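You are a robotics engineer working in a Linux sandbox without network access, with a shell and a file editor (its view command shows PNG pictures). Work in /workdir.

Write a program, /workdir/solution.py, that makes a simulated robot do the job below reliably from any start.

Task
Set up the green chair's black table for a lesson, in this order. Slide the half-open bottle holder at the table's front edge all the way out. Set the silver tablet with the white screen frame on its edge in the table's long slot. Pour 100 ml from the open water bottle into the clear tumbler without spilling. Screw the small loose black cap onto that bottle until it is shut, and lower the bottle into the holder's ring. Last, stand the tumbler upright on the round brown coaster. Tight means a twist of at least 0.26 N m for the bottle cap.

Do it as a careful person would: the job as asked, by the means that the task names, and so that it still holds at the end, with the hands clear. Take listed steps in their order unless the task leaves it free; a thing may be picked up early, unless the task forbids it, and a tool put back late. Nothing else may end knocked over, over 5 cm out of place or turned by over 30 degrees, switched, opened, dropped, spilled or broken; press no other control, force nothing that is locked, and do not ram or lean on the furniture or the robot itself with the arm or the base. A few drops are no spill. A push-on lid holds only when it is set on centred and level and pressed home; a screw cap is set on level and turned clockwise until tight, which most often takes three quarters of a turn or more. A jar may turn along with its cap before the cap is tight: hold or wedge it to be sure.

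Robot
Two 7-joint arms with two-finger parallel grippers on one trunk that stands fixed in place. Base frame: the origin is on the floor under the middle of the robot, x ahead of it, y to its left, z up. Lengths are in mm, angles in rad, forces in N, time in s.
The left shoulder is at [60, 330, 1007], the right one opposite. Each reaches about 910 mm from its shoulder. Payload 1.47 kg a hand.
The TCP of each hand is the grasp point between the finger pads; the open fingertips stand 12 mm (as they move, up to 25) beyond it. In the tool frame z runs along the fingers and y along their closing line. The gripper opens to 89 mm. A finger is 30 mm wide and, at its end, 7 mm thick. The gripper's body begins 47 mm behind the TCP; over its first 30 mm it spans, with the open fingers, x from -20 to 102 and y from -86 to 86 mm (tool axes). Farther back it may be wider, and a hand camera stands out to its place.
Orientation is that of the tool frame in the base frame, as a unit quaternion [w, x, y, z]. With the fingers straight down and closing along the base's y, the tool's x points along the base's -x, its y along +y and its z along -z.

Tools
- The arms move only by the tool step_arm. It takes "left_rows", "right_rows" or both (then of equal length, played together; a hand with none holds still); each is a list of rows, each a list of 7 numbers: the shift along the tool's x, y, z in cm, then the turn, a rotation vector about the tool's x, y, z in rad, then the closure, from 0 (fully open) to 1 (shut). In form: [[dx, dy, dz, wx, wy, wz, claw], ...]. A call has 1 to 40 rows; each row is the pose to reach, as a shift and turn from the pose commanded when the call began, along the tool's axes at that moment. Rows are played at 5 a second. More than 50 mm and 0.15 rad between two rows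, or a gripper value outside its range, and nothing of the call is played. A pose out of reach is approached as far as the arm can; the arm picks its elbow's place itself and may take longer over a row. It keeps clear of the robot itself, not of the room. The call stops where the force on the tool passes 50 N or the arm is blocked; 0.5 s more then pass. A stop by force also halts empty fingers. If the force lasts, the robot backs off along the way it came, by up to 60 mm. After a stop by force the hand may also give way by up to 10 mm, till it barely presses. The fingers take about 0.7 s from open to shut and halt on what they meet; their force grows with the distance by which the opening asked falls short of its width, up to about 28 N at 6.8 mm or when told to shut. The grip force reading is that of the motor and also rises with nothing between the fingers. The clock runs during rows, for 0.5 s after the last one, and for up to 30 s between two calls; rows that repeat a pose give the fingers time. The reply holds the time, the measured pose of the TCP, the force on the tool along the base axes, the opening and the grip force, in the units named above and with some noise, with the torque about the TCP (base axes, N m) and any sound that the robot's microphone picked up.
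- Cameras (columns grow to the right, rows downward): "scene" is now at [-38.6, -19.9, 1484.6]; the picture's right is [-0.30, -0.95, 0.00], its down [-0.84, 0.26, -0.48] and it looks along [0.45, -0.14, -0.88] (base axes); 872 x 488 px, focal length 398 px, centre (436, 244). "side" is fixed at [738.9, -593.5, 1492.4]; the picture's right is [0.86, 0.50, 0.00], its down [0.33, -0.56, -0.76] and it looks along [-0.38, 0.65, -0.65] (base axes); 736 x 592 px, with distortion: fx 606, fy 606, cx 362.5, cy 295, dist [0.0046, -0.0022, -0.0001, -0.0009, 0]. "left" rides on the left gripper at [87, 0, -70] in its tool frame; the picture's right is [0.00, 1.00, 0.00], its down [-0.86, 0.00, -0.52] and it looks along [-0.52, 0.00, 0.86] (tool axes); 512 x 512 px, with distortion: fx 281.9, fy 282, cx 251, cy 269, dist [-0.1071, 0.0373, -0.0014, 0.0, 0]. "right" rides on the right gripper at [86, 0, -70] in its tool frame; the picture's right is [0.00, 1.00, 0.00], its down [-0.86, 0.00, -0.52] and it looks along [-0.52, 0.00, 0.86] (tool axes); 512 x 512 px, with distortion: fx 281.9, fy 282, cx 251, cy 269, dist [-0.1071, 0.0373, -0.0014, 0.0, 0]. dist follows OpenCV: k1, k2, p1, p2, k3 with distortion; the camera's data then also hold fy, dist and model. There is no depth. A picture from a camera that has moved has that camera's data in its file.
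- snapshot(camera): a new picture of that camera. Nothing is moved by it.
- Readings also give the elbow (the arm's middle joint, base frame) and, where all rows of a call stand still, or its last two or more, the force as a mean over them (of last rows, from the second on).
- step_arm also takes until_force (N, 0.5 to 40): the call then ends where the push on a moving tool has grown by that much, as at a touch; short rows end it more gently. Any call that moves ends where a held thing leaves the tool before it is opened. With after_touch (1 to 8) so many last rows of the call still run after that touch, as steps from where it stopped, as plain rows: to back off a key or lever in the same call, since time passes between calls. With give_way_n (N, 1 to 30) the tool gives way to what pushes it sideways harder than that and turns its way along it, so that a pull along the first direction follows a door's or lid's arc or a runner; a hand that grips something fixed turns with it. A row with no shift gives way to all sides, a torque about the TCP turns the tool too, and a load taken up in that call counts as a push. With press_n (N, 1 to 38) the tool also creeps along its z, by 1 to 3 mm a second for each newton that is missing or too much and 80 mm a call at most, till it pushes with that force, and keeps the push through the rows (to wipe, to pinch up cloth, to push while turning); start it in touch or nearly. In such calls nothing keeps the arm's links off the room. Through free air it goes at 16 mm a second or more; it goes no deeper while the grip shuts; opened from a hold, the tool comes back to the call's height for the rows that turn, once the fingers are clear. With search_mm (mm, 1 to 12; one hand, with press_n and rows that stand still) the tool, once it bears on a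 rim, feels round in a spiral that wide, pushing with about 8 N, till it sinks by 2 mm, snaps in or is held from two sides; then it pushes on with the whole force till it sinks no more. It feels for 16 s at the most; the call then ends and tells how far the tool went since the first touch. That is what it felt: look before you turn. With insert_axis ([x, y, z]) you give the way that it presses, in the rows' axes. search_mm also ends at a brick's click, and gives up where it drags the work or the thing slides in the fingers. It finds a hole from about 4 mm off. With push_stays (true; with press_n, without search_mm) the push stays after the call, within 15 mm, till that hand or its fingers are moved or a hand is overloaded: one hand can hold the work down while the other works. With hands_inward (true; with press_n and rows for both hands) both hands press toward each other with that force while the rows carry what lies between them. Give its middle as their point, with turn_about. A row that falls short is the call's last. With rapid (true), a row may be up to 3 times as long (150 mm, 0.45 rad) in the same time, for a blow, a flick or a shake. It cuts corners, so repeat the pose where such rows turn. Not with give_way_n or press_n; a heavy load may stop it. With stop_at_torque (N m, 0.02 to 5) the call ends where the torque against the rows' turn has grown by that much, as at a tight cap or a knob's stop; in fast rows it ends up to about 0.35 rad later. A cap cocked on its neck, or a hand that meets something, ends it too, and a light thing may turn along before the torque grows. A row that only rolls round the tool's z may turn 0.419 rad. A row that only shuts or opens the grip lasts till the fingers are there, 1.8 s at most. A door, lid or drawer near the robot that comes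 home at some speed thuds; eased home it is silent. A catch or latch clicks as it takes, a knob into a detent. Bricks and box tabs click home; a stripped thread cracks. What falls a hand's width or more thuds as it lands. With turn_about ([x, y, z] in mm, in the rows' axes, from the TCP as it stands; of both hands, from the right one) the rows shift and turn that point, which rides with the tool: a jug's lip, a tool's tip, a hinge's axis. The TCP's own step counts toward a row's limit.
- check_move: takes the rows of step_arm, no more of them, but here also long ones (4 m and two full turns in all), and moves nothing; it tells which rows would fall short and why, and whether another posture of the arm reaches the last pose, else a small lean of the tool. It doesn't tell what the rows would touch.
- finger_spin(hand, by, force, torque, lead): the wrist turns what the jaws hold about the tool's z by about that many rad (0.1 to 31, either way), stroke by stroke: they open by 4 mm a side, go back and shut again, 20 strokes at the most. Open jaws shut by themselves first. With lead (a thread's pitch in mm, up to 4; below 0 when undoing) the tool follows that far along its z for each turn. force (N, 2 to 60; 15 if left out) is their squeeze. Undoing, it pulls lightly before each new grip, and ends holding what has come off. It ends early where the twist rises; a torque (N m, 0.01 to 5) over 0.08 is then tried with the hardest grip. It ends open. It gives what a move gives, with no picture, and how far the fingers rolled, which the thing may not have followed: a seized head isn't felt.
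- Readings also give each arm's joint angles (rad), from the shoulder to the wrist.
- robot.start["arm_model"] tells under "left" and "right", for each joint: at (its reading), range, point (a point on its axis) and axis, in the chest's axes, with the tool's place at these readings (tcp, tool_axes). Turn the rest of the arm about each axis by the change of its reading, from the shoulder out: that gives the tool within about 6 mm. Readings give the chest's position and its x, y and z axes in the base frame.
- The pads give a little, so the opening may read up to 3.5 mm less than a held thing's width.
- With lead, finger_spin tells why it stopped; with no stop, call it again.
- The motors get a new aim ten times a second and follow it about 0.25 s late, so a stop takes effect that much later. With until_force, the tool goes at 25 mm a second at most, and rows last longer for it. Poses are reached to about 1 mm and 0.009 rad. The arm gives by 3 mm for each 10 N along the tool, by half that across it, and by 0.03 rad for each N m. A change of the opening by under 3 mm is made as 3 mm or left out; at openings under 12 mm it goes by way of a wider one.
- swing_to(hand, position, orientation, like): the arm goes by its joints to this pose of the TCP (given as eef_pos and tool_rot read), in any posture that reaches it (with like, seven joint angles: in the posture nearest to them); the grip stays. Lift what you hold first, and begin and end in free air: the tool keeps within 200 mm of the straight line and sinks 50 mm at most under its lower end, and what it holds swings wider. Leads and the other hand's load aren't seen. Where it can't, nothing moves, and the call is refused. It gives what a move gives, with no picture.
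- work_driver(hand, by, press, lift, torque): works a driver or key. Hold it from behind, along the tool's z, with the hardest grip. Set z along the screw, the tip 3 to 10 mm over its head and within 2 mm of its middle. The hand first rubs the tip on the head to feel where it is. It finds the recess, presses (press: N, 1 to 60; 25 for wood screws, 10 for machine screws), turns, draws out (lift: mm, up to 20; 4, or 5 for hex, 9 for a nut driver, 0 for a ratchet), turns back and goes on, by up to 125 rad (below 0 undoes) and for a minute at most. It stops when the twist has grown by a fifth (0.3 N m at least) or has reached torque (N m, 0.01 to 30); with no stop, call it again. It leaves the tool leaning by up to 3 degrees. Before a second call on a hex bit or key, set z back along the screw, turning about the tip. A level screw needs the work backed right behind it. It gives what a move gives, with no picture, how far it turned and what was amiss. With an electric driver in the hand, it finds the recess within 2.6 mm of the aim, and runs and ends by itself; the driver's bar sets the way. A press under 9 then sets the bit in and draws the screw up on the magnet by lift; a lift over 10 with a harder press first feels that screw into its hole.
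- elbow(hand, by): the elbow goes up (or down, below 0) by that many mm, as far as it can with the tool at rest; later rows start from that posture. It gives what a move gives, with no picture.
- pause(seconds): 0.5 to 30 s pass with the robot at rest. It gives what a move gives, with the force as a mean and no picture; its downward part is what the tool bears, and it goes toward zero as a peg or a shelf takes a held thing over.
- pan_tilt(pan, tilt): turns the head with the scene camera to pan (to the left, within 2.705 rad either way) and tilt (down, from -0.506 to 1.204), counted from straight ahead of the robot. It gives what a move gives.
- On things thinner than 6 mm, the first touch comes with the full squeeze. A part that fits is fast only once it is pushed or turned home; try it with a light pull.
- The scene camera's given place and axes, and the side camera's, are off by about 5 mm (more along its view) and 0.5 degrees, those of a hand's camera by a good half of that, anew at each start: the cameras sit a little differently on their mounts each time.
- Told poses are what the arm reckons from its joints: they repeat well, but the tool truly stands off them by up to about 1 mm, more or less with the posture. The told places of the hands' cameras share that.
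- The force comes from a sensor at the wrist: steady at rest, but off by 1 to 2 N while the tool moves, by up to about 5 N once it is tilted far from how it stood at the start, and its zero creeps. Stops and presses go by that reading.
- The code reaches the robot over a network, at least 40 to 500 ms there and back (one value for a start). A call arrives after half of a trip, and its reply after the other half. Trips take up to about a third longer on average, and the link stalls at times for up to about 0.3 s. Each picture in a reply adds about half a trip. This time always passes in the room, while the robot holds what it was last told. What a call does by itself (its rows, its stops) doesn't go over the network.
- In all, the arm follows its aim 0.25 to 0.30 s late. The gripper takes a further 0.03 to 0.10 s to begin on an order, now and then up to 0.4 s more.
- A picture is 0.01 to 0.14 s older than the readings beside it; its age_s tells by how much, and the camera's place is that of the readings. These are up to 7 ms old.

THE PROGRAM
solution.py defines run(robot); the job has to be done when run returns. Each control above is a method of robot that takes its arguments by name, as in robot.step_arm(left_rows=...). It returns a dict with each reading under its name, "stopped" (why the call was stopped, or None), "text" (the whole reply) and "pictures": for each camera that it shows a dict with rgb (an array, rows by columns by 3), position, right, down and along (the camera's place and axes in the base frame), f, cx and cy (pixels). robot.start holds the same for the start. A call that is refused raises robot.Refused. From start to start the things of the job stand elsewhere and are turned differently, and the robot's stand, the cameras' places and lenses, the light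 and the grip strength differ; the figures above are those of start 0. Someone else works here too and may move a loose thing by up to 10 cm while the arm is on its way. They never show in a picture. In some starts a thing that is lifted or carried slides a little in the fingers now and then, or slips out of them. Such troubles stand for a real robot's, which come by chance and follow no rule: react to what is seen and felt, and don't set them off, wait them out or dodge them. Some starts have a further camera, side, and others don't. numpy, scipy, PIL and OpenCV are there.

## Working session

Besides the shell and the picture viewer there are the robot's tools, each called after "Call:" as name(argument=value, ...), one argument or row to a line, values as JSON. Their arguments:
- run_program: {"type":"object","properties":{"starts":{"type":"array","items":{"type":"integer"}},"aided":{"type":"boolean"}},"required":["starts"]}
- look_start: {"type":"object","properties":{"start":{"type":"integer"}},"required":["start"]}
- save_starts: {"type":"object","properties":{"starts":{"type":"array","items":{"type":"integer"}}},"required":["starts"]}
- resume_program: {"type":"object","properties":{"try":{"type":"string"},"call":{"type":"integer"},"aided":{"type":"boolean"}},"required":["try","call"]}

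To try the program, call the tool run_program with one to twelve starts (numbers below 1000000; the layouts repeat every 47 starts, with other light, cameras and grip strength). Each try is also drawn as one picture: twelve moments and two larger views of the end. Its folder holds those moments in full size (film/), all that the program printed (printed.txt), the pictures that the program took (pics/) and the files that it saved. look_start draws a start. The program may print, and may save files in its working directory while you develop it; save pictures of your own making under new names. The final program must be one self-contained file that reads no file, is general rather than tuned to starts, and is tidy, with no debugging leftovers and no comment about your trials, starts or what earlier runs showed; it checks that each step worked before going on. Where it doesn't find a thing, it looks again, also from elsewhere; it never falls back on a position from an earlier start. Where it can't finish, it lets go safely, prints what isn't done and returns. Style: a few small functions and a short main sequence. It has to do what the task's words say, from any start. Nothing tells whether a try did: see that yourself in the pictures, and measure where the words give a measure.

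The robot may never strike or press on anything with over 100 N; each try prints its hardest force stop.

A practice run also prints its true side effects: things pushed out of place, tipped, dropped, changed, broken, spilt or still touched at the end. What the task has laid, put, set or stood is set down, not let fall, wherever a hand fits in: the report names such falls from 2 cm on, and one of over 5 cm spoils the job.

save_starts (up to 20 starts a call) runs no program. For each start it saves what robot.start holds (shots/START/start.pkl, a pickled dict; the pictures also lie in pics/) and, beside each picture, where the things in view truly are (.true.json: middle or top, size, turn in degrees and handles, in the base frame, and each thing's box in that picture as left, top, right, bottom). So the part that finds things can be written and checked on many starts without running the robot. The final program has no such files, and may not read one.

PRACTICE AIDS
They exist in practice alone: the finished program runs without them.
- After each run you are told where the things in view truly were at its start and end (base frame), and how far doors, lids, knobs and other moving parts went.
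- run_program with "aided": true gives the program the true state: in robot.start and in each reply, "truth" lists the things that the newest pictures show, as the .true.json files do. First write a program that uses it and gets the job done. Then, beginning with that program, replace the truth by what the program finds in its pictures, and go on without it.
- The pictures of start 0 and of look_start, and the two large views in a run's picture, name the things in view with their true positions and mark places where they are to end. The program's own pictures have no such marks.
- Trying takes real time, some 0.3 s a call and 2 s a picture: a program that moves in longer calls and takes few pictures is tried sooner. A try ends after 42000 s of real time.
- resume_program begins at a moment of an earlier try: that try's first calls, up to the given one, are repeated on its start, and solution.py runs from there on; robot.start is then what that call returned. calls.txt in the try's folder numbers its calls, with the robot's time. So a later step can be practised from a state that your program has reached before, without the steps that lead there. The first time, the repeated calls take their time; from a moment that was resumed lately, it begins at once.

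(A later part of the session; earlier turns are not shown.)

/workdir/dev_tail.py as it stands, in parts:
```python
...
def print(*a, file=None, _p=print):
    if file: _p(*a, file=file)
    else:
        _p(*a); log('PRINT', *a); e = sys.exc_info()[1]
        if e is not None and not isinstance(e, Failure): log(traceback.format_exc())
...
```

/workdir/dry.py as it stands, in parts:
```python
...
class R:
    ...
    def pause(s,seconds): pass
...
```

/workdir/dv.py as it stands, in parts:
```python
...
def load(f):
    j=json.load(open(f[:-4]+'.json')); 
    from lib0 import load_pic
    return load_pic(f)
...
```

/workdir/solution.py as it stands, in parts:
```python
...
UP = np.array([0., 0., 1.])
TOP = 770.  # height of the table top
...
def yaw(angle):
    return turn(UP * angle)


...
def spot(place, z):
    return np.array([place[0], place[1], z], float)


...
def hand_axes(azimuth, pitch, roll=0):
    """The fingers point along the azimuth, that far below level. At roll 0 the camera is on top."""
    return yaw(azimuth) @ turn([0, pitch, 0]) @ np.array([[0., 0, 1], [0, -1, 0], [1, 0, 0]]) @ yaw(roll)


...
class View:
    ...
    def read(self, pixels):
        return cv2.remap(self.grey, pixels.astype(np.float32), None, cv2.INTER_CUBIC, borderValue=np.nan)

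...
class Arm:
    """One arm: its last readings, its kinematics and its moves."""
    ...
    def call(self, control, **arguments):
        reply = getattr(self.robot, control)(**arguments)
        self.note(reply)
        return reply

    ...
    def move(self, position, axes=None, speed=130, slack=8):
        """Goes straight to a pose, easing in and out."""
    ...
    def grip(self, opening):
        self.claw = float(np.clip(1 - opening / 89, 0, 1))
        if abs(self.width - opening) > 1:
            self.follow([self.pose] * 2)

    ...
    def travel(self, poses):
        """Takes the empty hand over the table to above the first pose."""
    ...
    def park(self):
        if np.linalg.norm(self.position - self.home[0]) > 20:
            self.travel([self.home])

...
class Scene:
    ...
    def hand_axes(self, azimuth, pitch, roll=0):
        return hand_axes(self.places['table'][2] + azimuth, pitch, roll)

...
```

View /workdir/runs/048_start40/film.png

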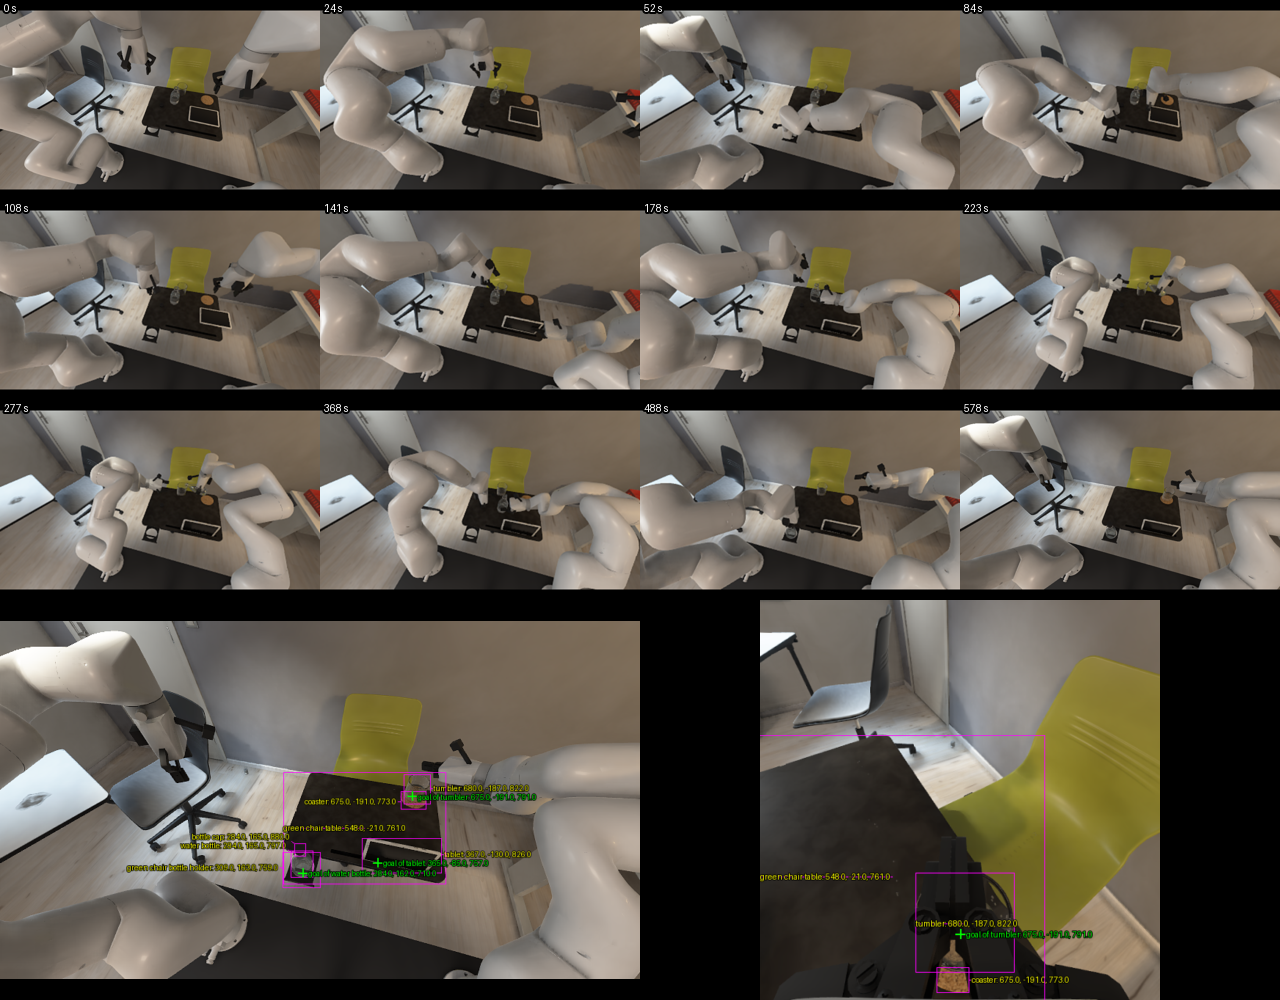

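```bash
cd /workdir && cat > exp/measure_tail.py <<'E'


def run(robot):
    import pickle
    class R:
        Refused = robot.Refused
        def __getattr__(s, n): return getattr(robot, n)
    r = R(); r.start = dict(robot.start); r.start.update(robot.pause(seconds=.5))
    r.start['arm_model'] = pickle.load(open('/workdir/shots/0/start.pkl', 'rb'))['arm_model']
    arm = Arm(r, 'right'); axes = hand_axes(61, 8)
    for _ in range(3):
        t = [x for x in robot.snapshot(camera='scene')['truth'] if x['name'] == 'tumbler'][0]
        t = np.array(t.get('centre', t.get('top')), float)
        poses = [(spot(t, TOP + 64) - b * axes[:, 2], axes) for b in (120, 0)]
        arm.travel(poses); arm.grip(89); arm.move(*poses[0]); arm.move(*poses[1], speed=50); arm.grip(0)
        try:
            arm.move(arm.position + 25 * UP, speed=30); arm.move(arm.position + 95 * UP, speed=60); break
        except Failure as e:
            print('lost it', arm.width); arm.grip(89); arm.move(arm.position - 100 * axes[:, 2]); arm.park()
    arm.move(arm.position, arm.axes @ yaw(75)); arm.move(arm.position, arm.axes @ yaw(75)); arm.call('pause', seconds=6)
E
cat final_046.py exp/measure_tail.py > solution.py && python -c "compile(open('solution.py').read(),'s','exec')" && echo ok
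```

```text
ok
```

Call:
resume_program(
  try="046_start40",
  call=323,
  aided=true,
)

```text
start 40: the program ran to its end; ended at 596 s after 11 calls; force stops 0; side effects: glass tipped; spilled 99 ml or g; glass is still touched; something was spilt; picture: runs/049_start40/film.png
truly, at the start (base frame, mm): green chair bottle holder middle [351.0, 164.0, 759.0], slid to 60.0 (shut 0.0, open 102.0); tablet middle [502.0, -170.0, 775.0], turned -180.0 degrees; green chair tablet slot top [365.0, -85.0, 757.0], turned -89.0 degrees; water bottle middle [577.0, 62.0, 857.0], turned 33.0 degrees; tumbler middle [690.0, 22.0, 816.0], turned 68.0 degrees; green chair bottle holder ring top [326.0, 163.0, 710.0], turned -89.0 degrees; coaster middle [669.0, -196.0, 773.0], turned -2.0 degrees; bottle cap middle [520.0, 150.0, 777.0], turned -90.0 degrees
truly, at the end (base frame, mm): green chair bottle holder middle [309.0, 163.0, 759.0], slid to 102.0 (shut 0.0, open 102.0); tablet middle [367.0, -130.0, 826.0], turned -13.0 degrees; green chair tablet slot top [365.0, -85.0, 757.0], turned -89.0 degrees; water bottle middle [284.0, 165.0, 797.0], turned 170.0 degrees; tumbler middle [662.0, -185.0, 966.0], turned 56.0 degrees; coaster middle [668.0, -198.0, 773.0], turned -2.0 degrees; green chair table middle [548.0, -21.0, 761.0], turned to -0.0 degrees (shut 0.0, open 268.0); bottle cap middle [284.0, 165.0, 880.0], turned -176.0 degrees
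truly, parts that move: green chair bottle holder slides from 0 (shut) to 102 (open) mm: 60 at the start, 60 to 102 on the way, 102 at the end; green chair table turns from 0 (shut) to 268 (open) degrees: -0 at the start, -0 to -0 on the way, -0 at the end
```

Call:
resume_program(
  try="046_start342",
  call=402,
  aided=true,
)

```text
start 342: the program ran to its end; ended at 772 s after 11 calls; force stops 0; side effects: glass tipped; spilled 101 ml or g; glass is still touched; something was spilt; picture: runs/050_start342/film.png
truly, at the start (base frame, mm): green chair bottle holder middle [301.0, 164.0, 759.0], slid to 60.0 (shut 0.0, open 102.0); tablet middle [450.0, -170.0, 775.0], turned -179.0 degrees; green chair tablet slot top [314.0, -85.0, 757.0], turned -89.0 degrees; water bottle middle [480.0, 49.0, 857.0], turned -122.0 degrees; tumbler middle [588.0, -5.0, 816.0], turned 176.0 degrees; green chair bottle holder ring top [276.0, 164.0, 710.0], turned -89.0 degrees; coaster middle [631.0, -219.0, 773.0], turned 4.0 degrees; bottle cap middle [470.0, 150.0, 777.0], turned -90.0 degrees; green chair table middle [498.0, -21.0, 761.0], turned to -0.0 degrees (shut 0.0, open 268.0); green chair holder stirrup middle [294.0, 164.0, 724.0], turned to -37.1 degrees (shut -90.0, open 0.0)
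truly, at the end (base frame, mm): green chair bottle holder middle [259.0, 163.0, 759.0], slid to 102.0 (shut 0.0, open 102.0); tablet middle [318.0, -128.0, 826.0], turned -12.0 degrees; green chair tablet slot top [315.0, -85.0, 757.0], turned -89.0 degrees; water bottle middle [234.0, 163.0, 797.0], turned 6.0 degrees; tumbler middle [626.0, -210.0, 965.0], turned -54.0 degrees; green chair bottle holder ring top [234.0, 162.0, 710.0], turned -89.0 degrees; coaster middle [631.0, -219.0, 773.0], turned 4.0 degrees; green chair table middle [498.0, -21.0, 761.0], turned to -0.0 degrees (shut 0.0, open 268.0); bottle cap middle [234.0, 163.0, 880.0], turned -122.0 degrees
truly, parts that move: green chair bottle holder slides from 0 (shut) to 102 (open) mm: 60 at the start, 60 to 102 on the way, 102 at the end; green chair table turns from 0 (shut) to 268 (open) degrees: -0 at the start, -0 to -0 on the way, -0 at the end; green chair holder stirrup turns from -90 (shut) to 0 (open) degrees: -37.1 at the start, -37.1 to 0 on the way, -0 at the end
```

Call:
resume_program(
  try="046_start44",
  call=334,
  aided=true,
)

```text
start 44: the program ran to its end; ended at 598 s after 11 calls; force stops 0; side effects: glass tipped; spilled 97 ml or g; glass is still touched; something was spilt; picture: runs/051_start44/film.png
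truly, at the start (base frame, mm): green chair bottle holder middle [351.0, 214.0, 759.0], slid to 60.0 (shut 0.0, open 102.0); tablet middle [500.0, -120.0, 775.0], turned -179.0 degrees; green chair tablet slot top [364.0, -35.0, 757.0], turned -89.0 degrees; water bottle middle [529.0, 55.0, 857.0], turned -90.0 degrees; tumbler middle [607.0, 153.0, 816.0], turned 73.0 degrees; green chair bottle holder ring top [326.0, 214.0, 710.0], turned -89.0 degrees; coaster middle [661.0, -163.0, 773.0], turned -178.0 degrees; green chair table middle [548.0, 29.0, 761.0], turned to -0.0 degrees (shut 0.0, open 268.0)
truly, at the end (base frame, mm): green chair bottle holder middle [309.0, 213.0, 759.0], slid to 101.9 (shut 0.0, open 102.0); tablet middle [368.0, -80.0, 826.0], turned -13.0 degrees; green chair tablet slot top [365.0, -35.0, 757.0], turned -89.0 degrees; water bottle middle [282.0, 214.0, 797.0], turned 41.0 degrees; tumbler middle [658.0, -160.0, 963.0], turned 46.0 degrees; green chair bottle holder ring top [285.0, 213.0, 710.0], turned -89.0 degrees; coaster middle [661.0, -163.0, 773.0], turned -178.0 degrees; green chair table middle [548.0, 29.0, 761.0], turned to -0.0 degrees (shut 0.0, open 268.0); bottle cap middle [282.0, 214.0, 880.0], turned -164.0 degrees; green chair table bracket middle [647.0, 207.0, 741.0], turned to 0.0 degrees (shut 0.0, open -100.0)
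truly, parts that move: green chair bottle holder slides from 0 (shut) to 102 (open) mm: 60 at the start, 60 to 102 on the way, 101.9 at the end; green chair table turns from 0 (shut) to 268 (open) degrees: -0 at the start, -0 to -0 on the way, -0 at the end; green chair holder stirrup turns from -90 (shut) to 0 (open) degrees: -37.1 at the start, -37.1 to 0 on the way, -0 at the end; green chair table bracket turns from 0 (shut) to -100 (open) degrees: 0 at the start, 0 to 0 on the way, 0 at the end; green chair swing arm turns from 0 (shut) to -75 (open) degrees: -0 at the start, -0 to -0 on the way, -0 at the end
```

```bash
cd /workdir && cp final_046.py solution.py && cmp solution.py runs/046_start40/solution.py && echo "restored: identical to the tested file"
```

```text
restored: identical to the tested file
```

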